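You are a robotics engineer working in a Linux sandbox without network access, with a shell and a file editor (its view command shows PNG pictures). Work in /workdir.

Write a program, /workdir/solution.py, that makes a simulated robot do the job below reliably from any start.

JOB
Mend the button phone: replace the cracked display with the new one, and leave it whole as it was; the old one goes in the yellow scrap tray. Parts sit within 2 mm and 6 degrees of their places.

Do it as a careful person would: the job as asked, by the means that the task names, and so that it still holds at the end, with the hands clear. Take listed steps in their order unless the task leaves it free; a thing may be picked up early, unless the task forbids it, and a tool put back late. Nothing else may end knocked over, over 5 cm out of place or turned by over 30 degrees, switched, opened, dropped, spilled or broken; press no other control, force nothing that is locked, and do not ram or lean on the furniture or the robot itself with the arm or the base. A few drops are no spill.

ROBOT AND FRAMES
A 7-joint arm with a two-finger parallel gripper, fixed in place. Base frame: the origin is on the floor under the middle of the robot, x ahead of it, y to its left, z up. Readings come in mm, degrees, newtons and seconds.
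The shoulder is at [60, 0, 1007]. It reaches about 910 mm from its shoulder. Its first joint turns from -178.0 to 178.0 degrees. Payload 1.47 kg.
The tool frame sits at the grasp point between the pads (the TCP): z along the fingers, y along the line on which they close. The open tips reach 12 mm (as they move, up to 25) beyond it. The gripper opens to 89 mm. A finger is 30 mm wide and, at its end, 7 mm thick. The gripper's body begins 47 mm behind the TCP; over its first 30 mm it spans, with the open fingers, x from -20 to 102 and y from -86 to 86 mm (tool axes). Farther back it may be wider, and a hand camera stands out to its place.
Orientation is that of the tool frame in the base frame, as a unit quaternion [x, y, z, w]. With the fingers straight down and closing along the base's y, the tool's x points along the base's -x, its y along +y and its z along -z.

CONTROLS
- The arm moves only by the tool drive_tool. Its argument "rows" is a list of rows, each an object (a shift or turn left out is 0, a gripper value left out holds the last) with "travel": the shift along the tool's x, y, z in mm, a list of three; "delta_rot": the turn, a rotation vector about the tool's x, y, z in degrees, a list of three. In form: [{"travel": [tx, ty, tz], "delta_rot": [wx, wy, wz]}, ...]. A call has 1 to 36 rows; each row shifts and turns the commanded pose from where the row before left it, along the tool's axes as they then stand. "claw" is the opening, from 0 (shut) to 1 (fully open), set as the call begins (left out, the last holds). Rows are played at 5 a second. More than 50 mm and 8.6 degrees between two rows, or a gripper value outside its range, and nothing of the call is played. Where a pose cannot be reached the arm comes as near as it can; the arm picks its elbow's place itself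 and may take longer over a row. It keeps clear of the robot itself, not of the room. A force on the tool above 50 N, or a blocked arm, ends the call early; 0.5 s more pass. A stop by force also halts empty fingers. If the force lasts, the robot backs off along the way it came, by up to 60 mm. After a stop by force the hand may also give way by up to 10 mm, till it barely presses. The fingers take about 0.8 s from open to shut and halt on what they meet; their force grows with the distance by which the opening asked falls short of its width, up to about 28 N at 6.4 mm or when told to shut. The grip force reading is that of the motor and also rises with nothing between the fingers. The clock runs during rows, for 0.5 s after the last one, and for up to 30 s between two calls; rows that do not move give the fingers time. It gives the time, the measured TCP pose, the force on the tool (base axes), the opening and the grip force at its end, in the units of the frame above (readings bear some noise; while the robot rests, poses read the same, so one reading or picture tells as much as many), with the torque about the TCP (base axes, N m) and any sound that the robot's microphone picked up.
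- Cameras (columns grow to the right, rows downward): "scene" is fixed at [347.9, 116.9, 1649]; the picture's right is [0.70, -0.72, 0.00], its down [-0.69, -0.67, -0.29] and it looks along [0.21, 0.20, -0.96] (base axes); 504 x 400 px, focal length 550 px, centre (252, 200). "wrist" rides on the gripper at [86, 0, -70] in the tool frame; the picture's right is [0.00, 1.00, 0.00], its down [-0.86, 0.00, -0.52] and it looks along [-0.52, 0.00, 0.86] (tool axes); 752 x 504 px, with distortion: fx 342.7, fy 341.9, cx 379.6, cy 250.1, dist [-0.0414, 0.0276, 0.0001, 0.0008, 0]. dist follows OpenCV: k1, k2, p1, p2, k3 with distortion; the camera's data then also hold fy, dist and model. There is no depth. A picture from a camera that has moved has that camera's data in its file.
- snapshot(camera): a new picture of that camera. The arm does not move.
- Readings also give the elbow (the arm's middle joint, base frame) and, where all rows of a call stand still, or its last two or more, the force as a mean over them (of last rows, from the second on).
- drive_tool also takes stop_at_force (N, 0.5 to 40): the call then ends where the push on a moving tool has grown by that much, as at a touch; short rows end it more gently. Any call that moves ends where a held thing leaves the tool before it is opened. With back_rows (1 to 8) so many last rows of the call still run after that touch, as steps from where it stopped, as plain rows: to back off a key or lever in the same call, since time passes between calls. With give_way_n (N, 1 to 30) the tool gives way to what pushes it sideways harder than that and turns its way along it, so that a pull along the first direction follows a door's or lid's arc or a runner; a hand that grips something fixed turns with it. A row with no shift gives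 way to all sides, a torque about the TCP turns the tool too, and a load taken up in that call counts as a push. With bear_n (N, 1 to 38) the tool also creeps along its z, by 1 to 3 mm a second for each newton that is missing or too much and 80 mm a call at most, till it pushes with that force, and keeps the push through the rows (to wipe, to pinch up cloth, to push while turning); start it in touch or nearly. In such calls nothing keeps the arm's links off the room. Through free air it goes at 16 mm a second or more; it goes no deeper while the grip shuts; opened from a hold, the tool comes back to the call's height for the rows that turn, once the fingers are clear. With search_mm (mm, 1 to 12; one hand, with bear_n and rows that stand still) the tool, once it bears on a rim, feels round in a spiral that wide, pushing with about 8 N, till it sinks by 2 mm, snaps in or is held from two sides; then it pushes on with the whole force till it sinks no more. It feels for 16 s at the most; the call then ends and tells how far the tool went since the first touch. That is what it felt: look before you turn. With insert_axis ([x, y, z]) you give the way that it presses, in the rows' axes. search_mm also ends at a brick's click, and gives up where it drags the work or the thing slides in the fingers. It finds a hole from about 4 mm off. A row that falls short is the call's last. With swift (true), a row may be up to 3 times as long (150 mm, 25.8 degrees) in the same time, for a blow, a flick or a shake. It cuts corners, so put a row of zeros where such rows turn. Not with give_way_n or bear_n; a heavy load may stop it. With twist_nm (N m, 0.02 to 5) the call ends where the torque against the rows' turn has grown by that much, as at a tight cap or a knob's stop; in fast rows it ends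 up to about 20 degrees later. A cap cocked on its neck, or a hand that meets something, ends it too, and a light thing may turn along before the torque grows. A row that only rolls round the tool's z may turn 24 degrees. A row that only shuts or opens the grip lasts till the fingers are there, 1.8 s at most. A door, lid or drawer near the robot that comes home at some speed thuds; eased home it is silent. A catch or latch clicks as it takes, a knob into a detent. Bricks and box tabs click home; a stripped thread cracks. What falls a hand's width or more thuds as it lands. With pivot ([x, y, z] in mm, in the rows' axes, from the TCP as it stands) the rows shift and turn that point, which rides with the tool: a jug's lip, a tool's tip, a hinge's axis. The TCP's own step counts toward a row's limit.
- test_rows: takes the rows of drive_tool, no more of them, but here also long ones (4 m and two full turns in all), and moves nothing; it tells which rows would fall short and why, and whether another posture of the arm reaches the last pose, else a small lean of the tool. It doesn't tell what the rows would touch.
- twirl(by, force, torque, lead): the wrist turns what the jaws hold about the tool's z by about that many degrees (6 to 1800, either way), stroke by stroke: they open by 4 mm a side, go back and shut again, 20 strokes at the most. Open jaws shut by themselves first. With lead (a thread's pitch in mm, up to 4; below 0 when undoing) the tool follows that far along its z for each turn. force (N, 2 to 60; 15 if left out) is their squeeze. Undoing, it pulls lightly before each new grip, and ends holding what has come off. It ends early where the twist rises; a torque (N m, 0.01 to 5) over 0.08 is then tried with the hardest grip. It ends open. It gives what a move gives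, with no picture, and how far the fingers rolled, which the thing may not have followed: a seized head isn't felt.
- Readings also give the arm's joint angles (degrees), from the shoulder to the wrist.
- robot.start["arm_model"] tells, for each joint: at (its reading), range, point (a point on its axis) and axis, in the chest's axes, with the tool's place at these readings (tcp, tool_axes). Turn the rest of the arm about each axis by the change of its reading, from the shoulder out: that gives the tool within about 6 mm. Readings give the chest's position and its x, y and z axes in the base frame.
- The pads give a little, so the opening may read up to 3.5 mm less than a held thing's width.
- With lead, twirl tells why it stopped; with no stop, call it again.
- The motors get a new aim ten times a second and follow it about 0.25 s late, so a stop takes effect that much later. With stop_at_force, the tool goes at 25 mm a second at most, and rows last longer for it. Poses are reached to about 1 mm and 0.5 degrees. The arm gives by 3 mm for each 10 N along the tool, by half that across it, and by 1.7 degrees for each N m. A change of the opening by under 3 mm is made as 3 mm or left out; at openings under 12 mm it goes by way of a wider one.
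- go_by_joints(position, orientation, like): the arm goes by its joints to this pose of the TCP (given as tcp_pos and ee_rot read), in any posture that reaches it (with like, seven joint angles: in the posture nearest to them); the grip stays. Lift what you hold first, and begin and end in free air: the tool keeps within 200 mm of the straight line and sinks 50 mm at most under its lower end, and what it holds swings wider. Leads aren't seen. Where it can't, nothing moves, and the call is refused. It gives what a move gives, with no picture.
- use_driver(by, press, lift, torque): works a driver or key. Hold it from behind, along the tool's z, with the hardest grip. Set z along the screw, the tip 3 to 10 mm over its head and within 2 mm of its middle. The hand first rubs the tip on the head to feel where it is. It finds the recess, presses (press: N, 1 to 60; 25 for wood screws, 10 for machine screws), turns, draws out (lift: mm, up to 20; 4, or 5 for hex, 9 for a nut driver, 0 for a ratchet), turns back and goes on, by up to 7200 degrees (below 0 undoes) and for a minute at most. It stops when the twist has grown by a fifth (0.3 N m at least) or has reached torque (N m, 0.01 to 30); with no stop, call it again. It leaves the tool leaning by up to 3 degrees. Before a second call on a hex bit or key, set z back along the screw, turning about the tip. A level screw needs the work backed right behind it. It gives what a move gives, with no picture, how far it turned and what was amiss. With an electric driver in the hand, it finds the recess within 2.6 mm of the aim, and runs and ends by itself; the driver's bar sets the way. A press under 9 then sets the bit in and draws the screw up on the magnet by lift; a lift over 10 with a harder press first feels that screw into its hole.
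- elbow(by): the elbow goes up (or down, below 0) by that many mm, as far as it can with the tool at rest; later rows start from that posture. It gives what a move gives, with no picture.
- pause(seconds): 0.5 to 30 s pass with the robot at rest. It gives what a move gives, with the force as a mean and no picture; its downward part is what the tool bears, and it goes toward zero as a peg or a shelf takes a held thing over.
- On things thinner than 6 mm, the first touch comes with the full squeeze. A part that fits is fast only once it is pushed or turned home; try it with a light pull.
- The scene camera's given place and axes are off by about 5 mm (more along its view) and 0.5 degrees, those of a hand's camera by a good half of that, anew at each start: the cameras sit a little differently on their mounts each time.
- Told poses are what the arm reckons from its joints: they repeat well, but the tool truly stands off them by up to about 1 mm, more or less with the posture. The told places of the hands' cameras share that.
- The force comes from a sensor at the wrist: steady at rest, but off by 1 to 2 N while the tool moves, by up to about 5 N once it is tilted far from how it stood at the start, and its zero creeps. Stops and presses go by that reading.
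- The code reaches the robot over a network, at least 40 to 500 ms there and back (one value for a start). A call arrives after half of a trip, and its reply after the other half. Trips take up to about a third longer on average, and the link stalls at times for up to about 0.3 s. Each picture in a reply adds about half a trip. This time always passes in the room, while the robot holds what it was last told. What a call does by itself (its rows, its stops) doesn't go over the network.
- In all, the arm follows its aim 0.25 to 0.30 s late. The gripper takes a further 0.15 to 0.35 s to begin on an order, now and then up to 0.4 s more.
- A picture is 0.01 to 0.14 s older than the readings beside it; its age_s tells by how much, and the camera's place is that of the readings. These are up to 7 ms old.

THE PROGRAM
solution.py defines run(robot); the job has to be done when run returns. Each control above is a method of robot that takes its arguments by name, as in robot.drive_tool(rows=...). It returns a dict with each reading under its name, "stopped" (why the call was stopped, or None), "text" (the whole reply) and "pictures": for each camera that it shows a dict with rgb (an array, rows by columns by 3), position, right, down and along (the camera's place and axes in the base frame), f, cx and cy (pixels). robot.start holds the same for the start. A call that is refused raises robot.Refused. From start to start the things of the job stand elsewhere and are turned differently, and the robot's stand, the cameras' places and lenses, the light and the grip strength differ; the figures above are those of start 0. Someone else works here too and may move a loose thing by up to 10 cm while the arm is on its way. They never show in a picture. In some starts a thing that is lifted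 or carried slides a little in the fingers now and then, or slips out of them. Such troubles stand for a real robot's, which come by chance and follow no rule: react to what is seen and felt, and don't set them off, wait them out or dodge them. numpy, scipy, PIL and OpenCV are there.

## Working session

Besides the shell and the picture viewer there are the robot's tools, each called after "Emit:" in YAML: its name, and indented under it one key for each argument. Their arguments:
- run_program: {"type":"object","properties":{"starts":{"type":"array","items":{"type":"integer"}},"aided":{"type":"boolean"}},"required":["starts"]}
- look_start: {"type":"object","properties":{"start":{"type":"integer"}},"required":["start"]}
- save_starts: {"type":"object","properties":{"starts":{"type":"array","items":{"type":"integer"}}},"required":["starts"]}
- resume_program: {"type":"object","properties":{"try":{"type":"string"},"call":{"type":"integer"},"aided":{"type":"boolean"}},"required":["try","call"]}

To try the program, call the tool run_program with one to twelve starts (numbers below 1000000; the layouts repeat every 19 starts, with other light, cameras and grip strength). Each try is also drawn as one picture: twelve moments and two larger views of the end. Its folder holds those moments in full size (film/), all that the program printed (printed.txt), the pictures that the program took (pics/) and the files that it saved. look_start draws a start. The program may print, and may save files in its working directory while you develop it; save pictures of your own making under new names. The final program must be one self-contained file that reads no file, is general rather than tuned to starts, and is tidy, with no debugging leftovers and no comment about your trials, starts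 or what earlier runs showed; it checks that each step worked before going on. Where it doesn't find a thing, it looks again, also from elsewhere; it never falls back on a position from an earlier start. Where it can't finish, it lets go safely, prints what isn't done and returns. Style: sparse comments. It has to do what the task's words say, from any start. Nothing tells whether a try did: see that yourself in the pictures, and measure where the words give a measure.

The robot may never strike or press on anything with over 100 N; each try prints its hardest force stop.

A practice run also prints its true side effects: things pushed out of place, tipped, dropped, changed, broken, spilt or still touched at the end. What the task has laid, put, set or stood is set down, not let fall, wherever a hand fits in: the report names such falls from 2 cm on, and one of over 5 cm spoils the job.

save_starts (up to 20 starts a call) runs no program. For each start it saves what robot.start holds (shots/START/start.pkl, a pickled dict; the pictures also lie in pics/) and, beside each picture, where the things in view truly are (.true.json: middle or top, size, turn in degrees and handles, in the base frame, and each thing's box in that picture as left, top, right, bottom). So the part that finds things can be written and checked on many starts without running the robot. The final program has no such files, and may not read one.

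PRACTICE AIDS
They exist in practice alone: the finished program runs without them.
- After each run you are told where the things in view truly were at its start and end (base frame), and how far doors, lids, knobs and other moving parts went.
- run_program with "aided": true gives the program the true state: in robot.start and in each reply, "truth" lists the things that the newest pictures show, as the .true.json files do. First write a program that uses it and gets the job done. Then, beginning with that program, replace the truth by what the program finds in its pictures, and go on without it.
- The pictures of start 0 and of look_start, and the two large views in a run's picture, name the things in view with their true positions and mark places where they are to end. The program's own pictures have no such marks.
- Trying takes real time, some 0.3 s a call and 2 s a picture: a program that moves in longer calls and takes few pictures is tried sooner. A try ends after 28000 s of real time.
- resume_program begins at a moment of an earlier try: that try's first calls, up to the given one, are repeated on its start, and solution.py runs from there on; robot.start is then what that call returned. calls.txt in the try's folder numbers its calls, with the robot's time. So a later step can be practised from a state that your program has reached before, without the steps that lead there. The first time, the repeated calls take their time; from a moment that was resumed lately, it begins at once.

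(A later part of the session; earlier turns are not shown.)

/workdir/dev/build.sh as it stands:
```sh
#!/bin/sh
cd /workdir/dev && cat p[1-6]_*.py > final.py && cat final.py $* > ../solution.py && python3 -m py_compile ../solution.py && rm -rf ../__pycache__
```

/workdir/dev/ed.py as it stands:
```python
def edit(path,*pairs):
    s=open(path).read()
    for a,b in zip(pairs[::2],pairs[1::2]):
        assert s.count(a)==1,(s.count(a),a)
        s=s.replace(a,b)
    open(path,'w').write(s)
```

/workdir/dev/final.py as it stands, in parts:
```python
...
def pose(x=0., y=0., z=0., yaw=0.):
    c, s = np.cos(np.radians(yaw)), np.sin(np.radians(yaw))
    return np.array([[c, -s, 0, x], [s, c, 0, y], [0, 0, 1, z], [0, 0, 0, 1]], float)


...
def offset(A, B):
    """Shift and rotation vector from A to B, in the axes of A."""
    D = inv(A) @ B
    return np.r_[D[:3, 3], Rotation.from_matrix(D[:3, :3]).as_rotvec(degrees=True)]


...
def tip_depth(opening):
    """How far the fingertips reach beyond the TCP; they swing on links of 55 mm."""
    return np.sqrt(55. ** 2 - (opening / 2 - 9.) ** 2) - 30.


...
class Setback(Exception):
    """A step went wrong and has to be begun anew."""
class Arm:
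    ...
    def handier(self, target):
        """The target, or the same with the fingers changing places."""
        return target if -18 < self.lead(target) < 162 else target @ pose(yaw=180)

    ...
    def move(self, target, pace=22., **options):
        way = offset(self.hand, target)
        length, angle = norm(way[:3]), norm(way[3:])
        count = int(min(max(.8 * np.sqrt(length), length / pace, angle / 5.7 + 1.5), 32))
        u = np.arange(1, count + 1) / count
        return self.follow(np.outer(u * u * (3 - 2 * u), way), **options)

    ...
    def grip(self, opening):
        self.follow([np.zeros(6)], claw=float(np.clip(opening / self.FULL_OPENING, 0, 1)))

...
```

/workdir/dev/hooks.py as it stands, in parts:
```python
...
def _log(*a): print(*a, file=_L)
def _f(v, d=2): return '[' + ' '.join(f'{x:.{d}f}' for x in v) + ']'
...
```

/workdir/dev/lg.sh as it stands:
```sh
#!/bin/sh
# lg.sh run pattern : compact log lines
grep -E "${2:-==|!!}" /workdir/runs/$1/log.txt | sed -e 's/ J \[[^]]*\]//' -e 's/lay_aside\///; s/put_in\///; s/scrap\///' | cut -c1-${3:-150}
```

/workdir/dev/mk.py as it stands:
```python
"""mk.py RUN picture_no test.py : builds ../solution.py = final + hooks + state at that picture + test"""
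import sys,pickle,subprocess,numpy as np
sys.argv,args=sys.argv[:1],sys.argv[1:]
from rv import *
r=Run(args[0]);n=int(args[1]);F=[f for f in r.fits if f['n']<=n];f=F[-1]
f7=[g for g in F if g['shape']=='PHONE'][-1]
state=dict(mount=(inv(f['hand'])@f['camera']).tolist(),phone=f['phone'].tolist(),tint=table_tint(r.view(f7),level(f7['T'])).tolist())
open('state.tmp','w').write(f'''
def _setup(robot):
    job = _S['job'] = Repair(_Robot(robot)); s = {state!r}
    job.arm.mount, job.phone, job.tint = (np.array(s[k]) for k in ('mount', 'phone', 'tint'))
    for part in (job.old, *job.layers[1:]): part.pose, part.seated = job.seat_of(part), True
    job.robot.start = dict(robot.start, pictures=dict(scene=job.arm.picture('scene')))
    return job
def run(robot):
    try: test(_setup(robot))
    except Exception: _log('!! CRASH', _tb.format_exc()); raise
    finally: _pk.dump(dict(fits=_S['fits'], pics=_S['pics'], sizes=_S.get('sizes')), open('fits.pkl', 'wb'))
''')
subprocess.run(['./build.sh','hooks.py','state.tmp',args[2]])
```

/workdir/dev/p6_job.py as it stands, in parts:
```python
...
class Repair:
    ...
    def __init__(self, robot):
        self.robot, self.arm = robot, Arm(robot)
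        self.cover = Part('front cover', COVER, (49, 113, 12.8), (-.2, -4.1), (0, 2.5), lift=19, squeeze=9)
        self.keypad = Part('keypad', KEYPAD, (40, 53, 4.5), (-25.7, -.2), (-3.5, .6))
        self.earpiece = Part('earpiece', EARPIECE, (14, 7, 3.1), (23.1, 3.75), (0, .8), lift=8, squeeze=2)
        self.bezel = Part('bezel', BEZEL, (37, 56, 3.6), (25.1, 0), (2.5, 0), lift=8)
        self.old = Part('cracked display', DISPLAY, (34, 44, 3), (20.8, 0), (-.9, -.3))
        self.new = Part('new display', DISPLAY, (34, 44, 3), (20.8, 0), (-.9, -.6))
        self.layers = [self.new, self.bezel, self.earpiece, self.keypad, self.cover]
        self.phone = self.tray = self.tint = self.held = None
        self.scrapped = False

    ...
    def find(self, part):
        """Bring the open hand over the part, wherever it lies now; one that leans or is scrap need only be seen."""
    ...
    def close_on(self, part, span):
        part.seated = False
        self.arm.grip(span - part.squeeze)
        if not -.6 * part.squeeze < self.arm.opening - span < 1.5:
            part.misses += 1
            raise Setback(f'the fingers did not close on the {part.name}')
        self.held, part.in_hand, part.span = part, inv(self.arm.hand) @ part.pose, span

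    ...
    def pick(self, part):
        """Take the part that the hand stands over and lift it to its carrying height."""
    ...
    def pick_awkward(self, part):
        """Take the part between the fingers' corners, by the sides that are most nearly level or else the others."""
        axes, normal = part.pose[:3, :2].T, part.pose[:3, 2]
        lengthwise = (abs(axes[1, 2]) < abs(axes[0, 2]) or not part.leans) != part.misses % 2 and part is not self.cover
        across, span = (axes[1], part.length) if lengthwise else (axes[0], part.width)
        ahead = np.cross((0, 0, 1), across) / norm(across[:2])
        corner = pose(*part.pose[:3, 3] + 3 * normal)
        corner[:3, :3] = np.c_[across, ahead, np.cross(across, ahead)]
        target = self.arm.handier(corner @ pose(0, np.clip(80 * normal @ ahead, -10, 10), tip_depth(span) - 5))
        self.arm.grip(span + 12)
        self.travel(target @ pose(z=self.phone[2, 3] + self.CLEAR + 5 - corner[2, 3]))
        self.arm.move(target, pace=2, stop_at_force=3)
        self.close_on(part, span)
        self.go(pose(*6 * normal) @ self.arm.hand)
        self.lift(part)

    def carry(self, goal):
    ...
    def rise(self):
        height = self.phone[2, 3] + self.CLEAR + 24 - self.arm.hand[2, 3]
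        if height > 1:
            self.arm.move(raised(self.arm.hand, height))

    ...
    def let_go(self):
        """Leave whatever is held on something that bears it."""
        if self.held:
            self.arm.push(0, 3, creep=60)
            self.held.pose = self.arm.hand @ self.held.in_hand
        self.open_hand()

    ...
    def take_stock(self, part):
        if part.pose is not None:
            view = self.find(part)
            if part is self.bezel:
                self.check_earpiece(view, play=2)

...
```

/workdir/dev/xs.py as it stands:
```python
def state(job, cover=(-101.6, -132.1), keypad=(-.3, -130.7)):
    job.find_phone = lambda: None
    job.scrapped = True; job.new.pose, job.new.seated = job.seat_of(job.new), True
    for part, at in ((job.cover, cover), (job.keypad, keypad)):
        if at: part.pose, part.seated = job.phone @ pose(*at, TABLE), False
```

Emit:
run_program:
  starts: [6,7,10,13,14,15,16,17]
  aided: true

```text
start 6: the program ran to its end; ended at 518 s after 299 calls; force stops 0; side effects: none; picture: runs/028_start6/film.png
truly, at the start (base frame, mm): new display middle [644.0, 312.0, 753.0], turned -48.0 degrees; display bezel middle [582.0, 398.0, 769.0], turned -45.0 degrees; keypad middle [546.0, 362.0, 771.0], turned -45.0 degrees; front cover middle [564.0, 380.0, 768.0], turned -45.0 degrees; cracked display middle [579.0, 395.0, 768.0], turned -45.0 degrees; yellow scrap tray top [451.0, 493.0, 744.0], turned -45.0 degrees; scrap tray middle [451.0, 493.0, 751.0], turned -45.0 degrees
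truly, at the end (base frame, mm): new display middle [579.0, 395.0, 768.0], turned -45.0 degrees; display bezel middle [583.0, 398.0, 768.0], turned -45.0 degrees; keypad middle [546.0, 362.0, 771.0], turned -45.0 degrees; front cover middle [564.0, 380.0, 768.0], turned -45.0 degrees; cracked display middle [452.0, 493.0, 746.0], turned -34.0 degrees; yellow scrap tray top [451.0, 493.0, 744.0], turned -45.0 degrees; display rest middle [629.0, 247.0, 745.0], turned -48.0 degrees; scrap tray middle [451.0, 493.0, 751.0], turned -45.0 degrees; button phone leaflet middle [733.0, 494.0, 873.0], turned -48.0 degrees; round cell middle [808.0, 138.0, 776.0], turned -45.0 degrees; round cell middle [834.0, 165.0, 776.0], turned -45.0 degrees; round cell middle [833.0, 113.0, 776.0], turned -45.0 degrees; round cell middle [860.0, 140.0, 776.0], turned -45.0 degrees
Trying again: TESTDROP ('lay_aside', 'front cover') at 0 -111.
Trying again: TESTDROP ('lay_aside', 'bezel') at -0 13.
Trying again: TESTDROP ('put_in', 'bezel') at -0 -5.
Trying again: the fingers did not close on the bezel.
Trying again: TESTDROP ('put_in', 'front cover') at 0 -27.

start 7: the program ran to its end; ended at 791 s after 335 calls; force stops 0; side effects: none; picture: runs/028_start7/film.png
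truly, at the start (base frame, mm): new display middle [605.0, 359.0, 753.0], turned -53.0 degrees; display bezel middle [511.0, 469.0, 769.0], turned -45.0 degrees; keypad middle [476.0, 433.0, 771.0], turned -45.0 degrees; front cover middle [494.0, 451.0, 768.0], turned -45.0 degrees; cracked display middle [509.0, 466.0, 768.0], turned -45.0 degrees; yellow scrap tray top [381.0, 564.0, 744.0], turned -45.0 degrees; display rest middle [584.0, 295.0, 745.0], turned -53.0 degrees; scrap tray middle [381.0, 564.0, 751.0], turned -45.0 degrees
truly, at the end (base frame, mm): new display middle [509.0, 466.0, 768.0], turned -45.0 degrees; display bezel middle [512.0, 469.0, 769.0], turned -45.0 degrees; keypad middle [476.0, 433.0, 771.0], turned -45.0 degrees; front cover middle [494.0, 451.0, 768.0], turned -45.0 degrees; cracked display middle [380.0, 564.0, 746.0], turned -26.0 degrees; yellow scrap tray top [381.0, 564.0, 744.0], turned -45.0 degrees; display rest middle [584.0, 295.0, 745.0], turned -53.0 degrees; scrap tray middle [381.0, 564.0, 751.0], turned -45.0 degrees; button phone leaflet middle [655.0, 587.0, 873.0], turned -44.0 degrees; round cell middle [737.0, 209.0, 776.0], turned -45.0 degrees; torch lens middle [667.0, 122.0, 746.0], turned -45.0 degrees; round cell middle [764.0, 236.0, 776.0], turned -45.0 degrees; round cell middle [762.0, 184.0, 776.0], turned -45.0 degrees; round cell middle [789.0, 211.0, 776.0], turned -45.0 degrees
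Trying again: TESTDROP ('lay_aside', 'front cover') at 0 -56.
Trying again: TESTDROP ('scrap', 'cracked display') at -41 15.
Trying again: TESTDROP ('put_in', 'bezel') at -0 15.
Trying again: TESTDROP ('put_in', 'keypad') at -0 -82.

start 10: the program ran to its end; ended at 1730 s after 754 calls; force stops 0; side effects: none; picture: runs/028_start10/film.png
truly, at the start (base frame, mm): new display middle [747.0, 224.0, 753.0], turned -43.0 degrees; display bezel middle [653.0, 327.0, 769.0], turned -45.0 degrees; keypad middle [617.0, 292.0, 771.0], turned -45.0 degrees; front cover middle [635.0, 310.0, 768.0], turned -45.0 degrees; cracked display middle [650.0, 324.0, 768.0], turned -45.0 degrees; yellow scrap tray top [522.0, 423.0, 744.0], turned -45.0 degrees; scrap tray middle [522.0, 423.0, 751.0], turned -45.0 degrees; display rest middle [738.0, 158.0, 745.0], turned -43.0 degrees
truly, at the end (base frame, mm): new display middle [650.0, 325.0, 768.0], turned -45.0 degrees; display bezel middle [653.0, 327.0, 769.0], turned -45.0 degrees; keypad middle [583.0, 345.0, 745.0], turned -45.0 degrees; front cover middle [500.0, 309.0, 746.0], turned -44.0 degrees; cracked display middle [560.0, 412.0, 746.0], turned -45.0 degrees; yellow scrap tray top [557.0, 418.0, 744.0], turned -45.0 degrees; scrap tray middle [557.0, 418.0, 751.0], turned -45.0 degrees; button phone leaflet middle [785.0, 439.0, 873.0], turned -43.0 degrees; display rest middle [738.0, 158.0, 745.0], turned -43.0 degrees; round cell middle [878.0, 68.0, 776.0], turned -45.0 degrees; round cell middle [905.0, 95.0, 776.0], turned -45.0 degrees; torch lens middle [808.0, -19.0, 746.0], turned -45.0 degrees; round cell middle [904.0, 42.0, 776.0], turned -45.0 degrees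; round cell middle [931.0, 69.0, 776.0], turned -45.0 degrees
Trying again: TESTDROP ('lay_aside', 'keypad') at 0 -69.
Trying again: TESTDROP ('put_in', 'new display') at 48 20.
Trying again: TESTDROP ('put_in', 'bezel') at -0 -7.
Trying again: TESTDROP ('put_in', 'keypad') at -78 -71.
Trying again: the fingers did not close on the keypad.
Trying again: the fingers did not close on the keypad.
Trying again: the fingers did not close on the keypad.
Trying again: the fingers did not close on the keypad.
Trying again: the fingers did not close on the keypad.
Trying again: the fingers did not close on the keypad.
Trying again: the fingers did not close on the keypad.
Trying again: the fingers did not close on the keypad.
Trying again: the fingers did not close on the keypad.
Trying again: the fingers did not close on the keypad.
Trying again: the fingers did not close on the keypad.
Trying again: the fingers did not close on the keypad.
Trying again: the fingers did not close on the keypad.
Trying again: the fingers did not close on the keypad.
Trying again: the fingers did not close on the keypad.
Trying again: the fingers did not close on the keypad.
Trying again: the fingers did not close on the keypad.
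Trying again: the fingers did not close on the keypad.
Trying again: the fingers did not close on the keypad.
Trying again: the fingers did not close on the keypad.
Trying again: the fingers did not close on the keypad.
Trying again: the fingers did not close on the keypad.
Trying again: the fingers did not close on the keypad.
Trying again: the fingers did not close on the keypad.
Trying again: the fingers did not close on the keypad.
Trying again: the fingers did not close on the keypad.
Trying again: the fingers did not close on the keypad.
Trying again: the fingers did not close on the keypad.
Stopped: too many steps went wrong. Not done: fitting the keypad, fitting the front cover

start 13: the program ran to its end; ended at 693 s after 339 calls; force stops 0; side effects: none; picture: runs/028_start13/film.png
truly, at the start (base frame, mm): new display middle [610.0, 129.0, 753.0], turned -39.0 degrees; display bezel middle [511.0, 257.0, 769.0], turned -45.0 degrees; keypad middle [476.0, 221.0, 771.0], turned -45.0 degrees; front cover middle [494.0, 239.0, 768.0], turned -45.0 degrees; cracked display middle [508.0, 254.0, 768.0], turned -45.0 degrees; yellow scrap tray top [380.0, 352.0, 744.0], turned -45.0 degrees; torch lens middle [667.0, -90.0, 746.0], turned -45.0 degrees; display rest middle [605.0, 63.0, 745.0], turned -39.0 degrees
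truly, at the end (base frame, mm): new display middle [508.0, 254.0, 768.0], turned -45.0 degrees; display bezel middle [511.0, 257.0, 769.0], turned -45.0 degrees; keypad middle [476.0, 221.0, 771.0], turned -45.0 degrees; front cover middle [494.0, 239.0, 768.0], turned -45.0 degrees; cracked display middle [386.0, 347.0, 746.0], turned -39.0 degrees; yellow scrap tray top [381.0, 352.0, 744.0], turned -45.0 degrees; scrap tray middle [381.0, 352.0, 751.0], turned -45.0 degrees; display rest middle [605.0, 63.0, 745.0], turned -39.0 degrees; button phone leaflet middle [654.0, 365.0, 873.0], turned -42.0 degrees; round cell middle [737.0, -3.0, 776.0], turned -45.0 degrees; torch lens middle [667.0, -90.0, 746.0], turned -45.0 degrees; round cell middle [764.0, 24.0, 776.0], turned -45.0 degrees; round cell middle [762.0, -28.0, 776.0], turned -45.0 degrees; round cell middle [789.0, -2.0, 776.0], turned -45.0 degrees
Trying again: TESTDROP ('lay_aside', 'front cover') at 0 -112.
Trying again: TESTDROP ('put_in', 'new display') at 41 17.
Trying again: the fingers do not get down beside the new display.
Trying again: TESTDROP ('put_in', 'bezel') at -0 -8.
Trying again: TESTDROP ('put_in', 'front cover') at 0 -106.

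start 14: the program ran to its end; ended at 593 s after 244 calls; force stops 0; side effects: none; picture: runs/028_start14/film.png
truly, at the start (base frame, mm): new display middle [645.0, 302.0, 753.0], turned -59.0 degrees; display bezel middle [547.0, 433.0, 769.0], turned -45.0 degrees; keypad middle [511.0, 398.0, 771.0], turned -45.0 degrees; front cover middle [529.0, 416.0, 768.0], turned -45.0 degrees; cracked display middle [544.0, 431.0, 768.0], turned -45.0 degrees; yellow scrap tray top [435.0, 456.0, 744.0], turned 137.0 degrees
truly, at the end (base frame, mm): new display middle [544.0, 430.0, 768.0], turned -44.0 degrees; display bezel middle [533.0, 419.0, 770.0], turned -44.0 degrees; earpiece middle [563.0, 452.0, 769.0], turned -51.0 degrees; front cover middle [292.0, 467.0, 746.0], turned -45.0 degrees; cracked display middle [438.0, 454.0, 746.0], turned -36.0 degrees; yellow scrap tray top [435.0, 456.0, 744.0], turned 137.0 degrees; round cell middle [772.0, 174.0, 776.0], turned -45.0 degrees; round cell middle [799.0, 201.0, 776.0], turned -45.0 degrees; display rest middle [618.0, 241.0, 745.0], turned -59.0 degrees; round cell middle [798.0, 148.0, 776.0], turned -45.0 degrees; round cell middle [825.0, 175.0, 776.0], turned -45.0 degrees; torch lens middle [702.0, 87.0, 746.0], turned -45.0 degrees; round cell middle [823.0, 123.0, 776.0], turned -45.0 degrees; round cell middle [850.0, 150.0, 776.0], turned -45.0 degrees; cell rack middle [837.0, 136.0, 749.0], turned -45.0 degrees; round cell middle [849.0, 97.0, 776.0], turned -45.0 degrees
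Trying again: TESTDROP ('lay_aside', 'front cover') at 0 -76.
Trying again: TESTDROP ('scrap', 'cracked display') at -92 -38.
Trying again: TESTDROP ('put_in', 'bezel') at 0 5.
Stopped: the earpiece was not found face up. Not done: fitting the bezel, fitting the earpiece, fitting the keypad, fitting the front cover

start 15: the program ran to its end; ended at 698 s after 340 calls; force stops 0; side effects: none; picture: runs/028_start15/film.png
truly, at the start (base frame, mm): new display middle [715.0, 225.0, 753.0], turned -56.0 degrees; display bezel middle [618.0, 363.0, 769.0], turned -45.0 degrees; keypad middle [582.0, 327.0, 771.0], turned -45.0 degrees; front cover middle [600.0, 345.0, 768.0], turned -45.0 degrees; cracked display middle [615.0, 360.0, 768.0], turned -45.0 degrees; yellow scrap tray top [487.0, 458.0, 744.0], turned -45.0 degrees; display rest middle [691.0, 162.0, 745.0], turned -56.0 degrees; torch lens middle [773.0, 16.0, 746.0], turned -45.0 degrees
truly, at the end (base frame, mm): new display middle [614.0, 360.0, 768.0], turned -45.0 degrees; display bezel middle [617.0, 362.0, 769.0], turned -45.0 degrees; keypad middle [581.0, 327.0, 771.0], turned -45.0 degrees; front cover middle [600.0, 345.0, 768.0], turned -45.0 degrees; cracked display middle [488.0, 456.0, 746.0], turned -39.0 degrees; yellow scrap tray top [487.0, 458.0, 744.0], turned -45.0 degrees; scrap tray middle [487.0, 458.0, 751.0], turned -45.0 degrees; display rest middle [691.0, 162.0, 745.0], turned -56.0 degrees; button phone leaflet middle [755.0, 481.0, 873.0], turned -47.0 degrees; round cell middle [843.0, 103.0, 776.0], turned -45.0 degrees; torch lens middle [773.0, 16.0, 746.0], turned -45.0 degrees; round cell middle [870.0, 130.0, 776.0],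 turned -45.0 degrees; round cell middle [868.0, 78.0, 776.0], turned -45.0 degrees; round cell middle [895.0, 104.0, 776.0], turned -45.0 degrees
Trying again: TESTDROP ('lay_aside', 'front cover') at 0 -83.
Trying again: TESTDROP ('lay_aside', 'bezel') at -0 15.
Trying again: the cracked display slipped out.
Trying again: TESTDROP ('put_in', 'new display') at 50 14.
Trying again: TESTDROP ('put_in', 'front cover') at 0 -93.

start 16: the program ran to its end; ended at 315 s after 131 calls; force stops 0; side effects: none; picture: runs/028_start16/film.png
truly, at the start (base frame, mm): new display middle [665.0, 335.0, 753.0], turned -37.0 degrees; display bezel middle [618.0, 433.0, 769.0], turned -45.0 degrees; keypad middle [582.0, 398.0, 771.0], turned -45.0 degrees; front cover middle [600.0, 416.0, 768.0], turned -45.0 degrees; cracked display middle [615.0, 430.0, 768.0], turned -45.0 degrees; yellow scrap tray top [487.0, 529.0, 744.0], turned -45.0 degrees; scrap tray middle [487.0, 529.0, 751.0], turned -45.0 degrees; display rest middle [663.0, 269.0, 745.0], turned -37.0 degrees
truly, at the end (base frame, mm): new display middle [665.0, 335.0, 753.0], turned -37.0 degrees; display bezel middle [587.0, 402.0, 769.0], turned -45.0 degrees; keypad middle [507.0, 324.0, 745.0], turned -45.0 degrees; front cover middle [440.0, 392.0, 746.0], turned -45.0 degrees; cracked display middle [615.0, 430.0, 768.0], turned -45.0 degrees; yellow scrap tray top [487.0, 529.0, 744.0], turned -45.0 degrees; scrap tray middle [487.0, 529.0, 751.0], turned -45.0 degrees; display rest middle [663.0, 269.0, 745.0], turned -37.0 degrees
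Trying again: TESTDROP ('lay_aside', 'front cover') at 0 -96.
Trying again: TESTDROP ('lay_aside', 'bezel') at -0 -18.
Stopped: the earpiece was not found face up. Not done: scrapping the old display, fitting the new display, fitting the bezel, fitting the earpiece, fitting the keypad, fitting the front cover

start 17: the program ran to its end; ended at 757 s after 376 calls; force stops 0; side effects: none; picture: runs/028_start17/film.png
truly, at the start (base frame, mm): new display middle [573.0, 355.0, 753.0], turned -34.0 degrees; display bezel middle [511.0, 469.0, 769.0], turned -45.0 degrees; keypad middle [476.0, 433.0, 771.0], turned -45.0 degrees; front cover middle [494.0, 451.0, 768.0], turned -45.0 degrees; cracked display middle [509.0, 466.0, 768.0], turned -45.0 degrees; yellow scrap tray top [381.0, 564.0, 744.0], turned -45.0 degrees; scrap tray middle [381.0, 564.0, 751.0], turned -45.0 degrees
truly, at the end (base frame, mm): new display middle [509.0, 466.0, 768.0], turned -45.0 degrees; display bezel middle [512.0, 469.0, 769.0], turned -45.0 degrees; keypad middle [476.0, 433.0, 771.0], turned -45.0 degrees; front cover middle [494.0, 451.0, 768.0], turned -45.0 degrees; cracked display middle [381.0, 565.0, 746.0], turned -26.0 degrees; yellow scrap tray top [381.0, 564.0, 744.0], turned -45.0 degrees; display rest middle [573.0, 288.0, 745.0], turned -34.0 degrees; scrap tray middle [381.0, 564.0, 751.0], turned -45.0 degrees; button phone leaflet middle [619.0, 612.0, 873.0], turned -46.0 degrees; round cell middle [737.0, 209.0, 776.0], turned -45.0 degrees; torch lens middle [667.0, 122.0, 746.0], turned -45.0 degrees; round cell middle [764.0, 236.0, 776.0], turned -45.0 degrees; round cell middle [762.0, 184.0, 776.0], turned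 -45.0 degrees; round cell middle [789.0, 211.0, 776.0], turned -45.0 degrees
Trying again: TESTDROP ('lay_aside', 'bezel') at -0 -7.
Trying again: TESTDROP ('scrap', 'cracked display') at -21 18.
Trying again: the fingers do not get down beside the cracked display.
Trying again: the cracked display is no longer under the hand.
Trying again: TESTDROP ('put_in', 'bezel') at 0 -1.
Trying again: TESTDROP ('put_in', 'keypad') at -0 -71.
```

```bash
cd /workdir/dev && for r in 028_start14 028_start16; do ./lg.sh $r "." 165 | sed -n -e '/TESTDROP (.*bezel/,$p' | grep -v -E "lookouts|/travel|rise" | cut -c1-130 | head -14; echo; done;  ./lg.sh 028_start10 "." 165 | sed -n -e '/TESTDROP (.put_in., .keypad/,$p' | grep -E "truth|pick|STEP|find KEYPAD" | grep -v "take_stock" | cut -c1-135 | head -34
```

```text
!! SETBACK ("TESTDROP ('put_in', 'bezel') at 0 5",)
179 324s let_go/open_hand [0.0 7.9 32.9 -0.2 0.0 0.0] F [-0.2 -0.6 -0.2] w 50.4 0.0
182 329s take_stock/find [0.1 8.0 51.2 -0.2 0.0 0.0] F [-0.2 -0.2 -0.1] w 59.8 0.0
      truth new display [0.9 19.1 0.6 1.0] 0
      truth display bezel [0.9 3.6 2.6 1.0] 3
      truth earpiece [-1.2 48.1 1.5 -6.0] 90
   v51 take_stock/find BEZEL 0.64 [-0.80 4.60 11.43 -1.78 -1.45 0.14] hand [-0.86 -3.29 -39.79 -1.58 -1.49 0.13] 
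   v51 take_stock/find/spot:search BEZEL 0.75 [0.73 35.99 -21.63 -1.75 0.20 -178.65] hand [0.71 28.22 -72.74 -1.68 0.53 -178.66] [
   v51 take_stock/find/spot:search BEZEL 0.74 [-0.97 26.03 -9.76 -1.26 -7.58 -178.48] hand [-1.01 18.22 -60.91 -1.19 -7.26 -178.51
   v51 take_stock/find/spot:search BEZEL 0.76 [0.59 23.82 0.76 -3.84 0.31 1.05] hand [0.54 15.97 -50.40 -3.63 0.26 1.04] [0.76 0.7
   v51 take_stock/find/spot:search BEZEL 0.98 [0.92 4.57 0.91 2.87 0.20 0.75] hand [0.86 -3.28 -50.31 3.08 0.16 0.73] [0.98 0.58 0
   v51 take_stock/check_earpiece/pocket_filled BEZEL 0.98 [0.92 4.58 0.91 2.87 0.20 0.75] hand [0.86 -3.28 -50.31 3.08 0.16 0.73] 
   v51 take_stock/check_earpiece/pocket_filled EARPIECE 0.52 [2.19 26.53 5.76 14.22 2.30 2.65] hand [2.14 18.66 -45.38 14.43 2.25 
== POCKET False

!! SETBACK ("TESTDROP ('lay_aside', 'bezel') at -0 -18",)
96 177s let_go/open_hand [0.5 -16.7 32.6 0.0 0.0 0.1] F [0.4 -0.4 -0.4] w 50.4 0.1
99 182s take_stock/find [0.5 -15.8 50.8 0.0 0.0 0.1] F [0.3 -0.2 -0.4] w 59.5 0.1
      truth display bezel [0.3 -19.5 3.1 0.0] 3
      truth earpiece [-0.5 10.9 7.1 0.0] 90
   v26 take_stock/find BEZEL 0.64 [-0.85 -18.06 10.52 -0.41 -0.44 -0.09] hand [-1.39 -2.23 -40.26 -0.42 -0.44 -0.15] 
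   v26 take_stock/find/spot:search BEZEL 0.83 [-0.56 59.63 -22.76 -0.48 -7.57 -179.26] hand [-1.01 75.46 -73.54 -0.48 -7.57 -179.3
   v26 take_stock/find/spot:search BEZEL 0.82 [106.36 -2.88 -20.73 1.32 3.07 9.40] hand [105.84 12.83 -71.51 1.33 3.07 9.33] [0.82
   v26 take_stock/find/spot:search BEZEL 0.67 [1.77 -11.01 -8.81 4.62 -0.63 0.24] hand [1.24 4.82 -59.59 4.62 -0.63 0.17] [0.67 0.
   v26 take_stock/find/spot:search BEZEL 0.95 [0.42 -19.29 1.06 2.89 -0.52 0.11] hand [-0.13 -3.45 -49.73 2.89 -0.53 0.04] [0.95 0
   v26 take_stock/check_earpiece/pocket_filled BEZEL 0.95 [0.42 -19.29 1.06 2.90 -0.52 0.11] hand [-0.13 -3.46 -49.72 2.90 -0.53 0
   v26 take_stock/check_earpiece/pocket_filled EARPIECE 0.47 [-1.15 2.96 5.93 33.32 -4.10 -1.89] hand [-1.67 18.79 -44.86 33.32 -4
== POCKET False
== STEP lay_aside earpiece

      truth keypad [-81.0 -54.2 -15.3 -9.9] 19
== STEP lay_aside keypad
   v72 find KEYPAD 0.97 [-81.13 -55.48 -19.51 -19.03 1.54 -9.71] hand [-0.76 -6.37 -70.89 -19.16 1.52 -10.10] 
266 600s pick_awkward [-80.3 -49.3 51.4 0.1 0.1 0.4] F [0.5 -0.3 -0.2] w 52.1 0.1
267 602s pick_awkward/travel [-79.0 -44.8 50.3 -0.4 0.0 -9.7] F [0.5 -0.1 0.0] w 52.1 0.1
268 606s pick_awkward [-78.5 -44.6 18.3 0.1 -0.3 -9.9] F [1.0 0.0 0.5] w 52.1 0.1 TOUCH
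269 608s pick_awkward/close_on [-78.9 -44.3 19.8 0.3 -0.2 -9.9] F [0.2 0.6 2.4] w 36.0 0.4
      truth cracked display [-155.4 -1.3 -20.3 1.1] 0
      truth scrap tray [-157.5 -0.6 -15.3 0.1] 0
== STEP lay_aside keypad
   v75 find KEYPAD 0.97 [-80.98 -55.36 -19.41 -19.11 1.61 -9.69] hand [-2.34 -5.91 -71.11 -18.99 1.97 -9.91] 
283 635s pick_awkward [-79.1 -49.3 51.7 -0.1 -0.3 0.3] F [0.9 0.2 -0.2] w 64.8 0.1
284 639s pick_awkward/travel [-77.7 -33.3 51.7 -13.0 16.1 79.4] F [0.3 0.1 -0.2] w 64.8 0.1
285 640s pick_awkward/travel [-76.5 -32.9 45.8 -13.7 16.0 79.2] F [0.5 0.0 -0.4] w 64.8 0.1
286 646s pick_awkward [-79.1 -46.9 4.7 -13.3 15.5 79.8] F [0.3 -0.6 1.1] w 64.8 0.0 TOUCH
287 648s pick_awkward/close_on [-79.1 -46.7 5.0 -13.3 15.5 79.8] F [0.8 0.1 0.5] w 49.7 1.5
      truth keypad [-81.0 -51.4 -15.3 -9.9] 19
      truth front cover [-97.9 -130.6 -20.3 1.1] 0
== STEP lay_aside keypad
   v78 find KEYPAD 0.97 [-80.74 -52.69 -19.69 -18.44 1.57 -9.48] hand [-0.37 -6.27 -70.48 -18.50 1.37 -9.63] 
301 676s pick_awkward [-80.1 -46.5 50.8 0.1 0.2 0.1] F [0.4 -0.2 -0.6] w 52.3 0.1
302 678s pick_awkward/travel [-78.9 -41.1 51.6 -0.1 0.2 -9.7] F [0.3 -0.2 -0.4] w 52.3 0.1
303 682s pick_awkward [-78.8 -41.6 17.9 -0.1 0.3 -9.7] F [0.6 -0.2 0.1] w 52.3 0.2 TOUCH
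304 685s pick_awkward/close_on [-79.6 -40.7 19.9 0.0 -0.1 -9.6] F [0.2 0.6 2.6] w 36.7 0.5
      truth keypad [-78.9 -50.7 -15.3 -5.9] 18
      truth cracked display [-150.4 -2.0 -20.3 1.1] 0
      truth scrap tray [-152.5 -1.3 -15.3 0.1] 0
== STEP lay_aside keypad
   v81 find KEYPAD 0.98 [-78.63 -51.18 -20.08 -17.57 0.92 -6.38] hand [-2.19 -5.68 -71.85 -17.73 1.49 -6.56] 
319 712s pick_awkward [-77.1 -45.7 51.8 0.1 -0.0 0.3] F [0.3 0.1 -0.5] w 64.8 0.1
320 716s pick_awkward/travel [-76.1 -30.5 52.1 -13.1 14.3 82.8] F [0.5 0.0 -0.5] w 64.8 0.0
321 718s pick_awkward/travel [-76.5 -30.5 45.9 -13.1 14.3 82.8] F [0.6 -0.3 -0.3] w 64.8 0.1
322 723s pick_awkward [-77.9 -43.2 4.0 -12.6 14.5 82.8] F [0.4 -0.3 0.4] w 64.8 0.1 TOUCH
323 725s pick_awkward/close_on [-77.6 -43.1 5.3 -12.8 14.4 82.8] F [0.5 -0.5 2.6] w 50.4 3.0
```

```bash
cd /workdir/dev && python3 - <<'E'
from ed import edit
edit('p6_job.py', "(25.1, 0), (2.5, 0), lift=8)", "(25.1, 0), (2.5, 0), lift=4.7)",
'''        self.arm.grip(span + 12)
''', '''        self.arm.grip(span + (12, 6)[part.misses // 2 % 2])
''', '''        self.arm.move(target, pace=2, stop_at_force=3)
        self.close_on(part, span)
''', '''        if self.arm.move(target, pace=2, stop_at_force=3) and offset(target, self.arm.hand)[2] > 8:
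            part.misses += 1
            raise Setback(f'the fingers do not get down beside the {part.name}')
        self.close_on(part, span)
''')
E
cat xs.py > x4.py; cat >> x4.py <<'E'
def test(job):
    state(job); b = job.bezel
    for y in (5, -18, 13, -25, 0, -10, 19, -29, 8, -14, 3, -21, 16, -5):
        try:
            job.find(b); job.pick(b); job.carry(job.phone @ pose(y=y))
            _log('== DROP', y, _f(offset(job.phone, b.pose)))
            job.arm.grip(job.arm.opening + 4); job.held = None
        except Setback:
            job.let_go()
        job.rise(); job.take_stock(b)
        if not job.earpiece.seated: return
E
python3 mk.py 024_start44 52 x4.py
```

```text
(no output)
```

Emit:
resume_program:
  try: "024_start44"
  call: 155
  aided: true

```text
start 44: the program ran to its end; ended at 610 s after 252 calls; force stops 0; side effects: none; picture: runs/029_start44/film.png
truly, at the start (base frame, mm): new display middle [644.0, 312.0, 753.0], turned -48.0 degrees; display bezel middle [582.0, 398.0, 769.0], turned -45.0 degrees; keypad middle [546.0, 362.0, 771.0], turned -45.0 degrees; front cover middle [564.0, 380.0, 768.0], turned -45.0 degrees; cracked display middle [579.0, 395.0, 768.0], turned -45.0 degrees; yellow scrap tray top [451.0, 493.0, 744.0], turned -45.0 degrees; scrap tray middle [451.0, 493.0, 751.0], turned -45.0 degrees
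truly, at the end (base frame, mm): new display middle [579.0, 395.0, 768.0], turned -44.0 degrees; display bezel middle [561.0, 377.0, 769.0], turned -45.0 degrees; earpiece middle [578.0, 392.0, 774.0], turned -45.0 degrees; keypad middle [472.0, 289.0, 745.0], turned -45.0 degrees; front cover middle [399.0, 359.0, 746.0], turned -45.0 degrees; cracked display middle [452.0, 494.0, 746.0], turned -35.0 degrees; yellow scrap tray top [451.0, 493.0, 744.0], turned -45.0 degrees; display rest middle [629.0, 247.0, 745.0], turned -48.0 degrees; scrap tray middle [451.0, 493.0, 751.0], turned -45.0 degrees; button phone leaflet middle [733.0, 494.0, 873.0], turned -48.0 degrees; round cell middle [808.0, 138.0, 776.0], turned -45.0 degrees; round cell middle [834.0, 165.0, 776.0], turned -45.0 degrees; torch lens middle [738.0, 51.0, 746.0], turned -45.0 degrees; round cell middle [833.0, 113.0, 776.0], turned -45.0 degrees; round cell middle [860.0, 140.0, 776.0], turned -45.0 degrees; round cell middle [858.0, 87.0, 776.0], turned -45.0 degrees
```

```bash
cd /workdir/dev && ./lg.sh 029_start44 "==|!!|carry/travel" 120 | cut -c1-110 | paste - - - | cut -c1-170
```

```text
15 296s carry/travel [-0.2 7.7 29.7 0.1 0.0 -0.0] F [0.2 0.3 -0.2] w 36.7 13.3	== DROP 5 [-0.26 5.06 5.48 0.36 -0.30 -0.11]	== POCKET True
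34 320s carry/travel [-0.1 -15.2 30.0 0.4 0.3 -0.0] F [0.1 -0.1 -0.1] w 36.7 14.1	== DROP -18 [-0.22 -17.77 5.15 0.36 0.29 -0.10]	== POCKET True
52 344s carry/travel [0.6 15.0 29.3 0.2 -0.3 0.3] F [0.3 0.0 -0.1] w 36.7 13.8	== DROP 13 [0.70 12.83 5.05 -0.06 -0.19 0.03]	== POCKET True
72 373s carry/travel [0.2 -22.6 30.2 -0.3 -0.2 -0.2] F [0.4 -0.1 -0.2] w 36.7 16.2	== DROP -25 [0.31 -25.21 5.55 -0.23 -0.88 -0.08]	== POCKET True
!! SETBACK ('the fingers did not close on the bezel',)	== POCKET True	108 419s carry/travel [-0.2 -14.4 29.5 0.2 0.2 0.2] F [-0.3 -0.3 -0.2] w 36.7 13.3
== DROP -10 [-0.32 -10.19 4.67 0.93 0.17 0.09]	== POCKET True	125 442s carry/travel [-0.7 -1.0 30.2 0.0 -0.2 -0.3] F [0.1 0.0 -0.3] w 36.7 15.4
== DROP 19 [-0.90 18.62 7.35 0.87 5.85 0.05]	== POCKET True	142 465s carry/travel [-0.0 -27.0 30.2 0.0 0.1 -0.2] F [-0.2 -0.4 -0.3] w 36.7 13.5
== DROP -29 [-0.02 -28.77 5.43 -0.31 -0.30 -0.07]	== POCKET True	159 488s carry/travel [-0.4 7.1 29.2 -0.1 0.1 -0.3] F [0.3 0.0 0.1] w 36.7 13.5
== DROP 8 [-0.42 7.70 4.54 0.53 0.10 -0.12]	== POCKET True	177 511s carry/travel [-0.0 -1.3 29.5 -0.1 -0.0 0.2] F [0.6 0.0 -0.1] w 36.7 16.2
== DROP -14 [-0.02 -14.31 5.55 -0.59 0.49 0.12]	== POCKET True	194 534s carry/travel [0.4 -11.6 29.8 0.0 0.4 0.1] F [0.4 -0.2 -0.1] w 36.7 16.6
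== DROP 3 [0.22 2.93 4.41 -0.18 0.48 0.02]	== POCKET True	211 556s carry/travel [0.1 -3.1 29.7 0.3 0.1 0.1] F [0.2 0.2 -0.4] w 36.7 14.3
== DROP -21 [0.02 -21.22 5.30 1.27 0.09 0.05]	== POCKET True	228 579s carry/travel [0.4 8.0 29.8 0.1 0.2 0.1] F [0.8 -0.1 -0.3] w 36.7 13.9
== DROP 16 [0.37 15.34 5.30 0.65 0.16 -0.05]	== POCKET True	247 604s carry/travel [0.3 0.3 29.6 0.2 -0.0 -0.0] F [0.5 -0.1 -0.6] w 36.7 14.0
== DROP -5 [0.23 -4.77 5.10 0.39 0.60 -0.04]	== POCKET True	
```

```bash
cd /workdir/dev && python3 - <<'E'
from ed import edit
edit('p6_job.py', '''        target = self.arm.handier(corner @ pose(0, np.clip(80 * normal @ ahead, -10, 10), tip_depth(span) - 5))
        self.arm.grip(span + (12, 6)[part.misses // 2 % 2])
''', '''        play, aside = ((12, -11), (6, 11))[part.misses // 2 % 2]
        if part is not self.earpiece:
            aside = np.clip(80 * normal @ ahead, -10, 10)
        target = self.arm.handier(corner @ pose(0, aside, tip_depth(span) - 5))
        self.arm.grip(span + play)
''')
E
./build.sh hooks.py
```

```text
(no output)
```

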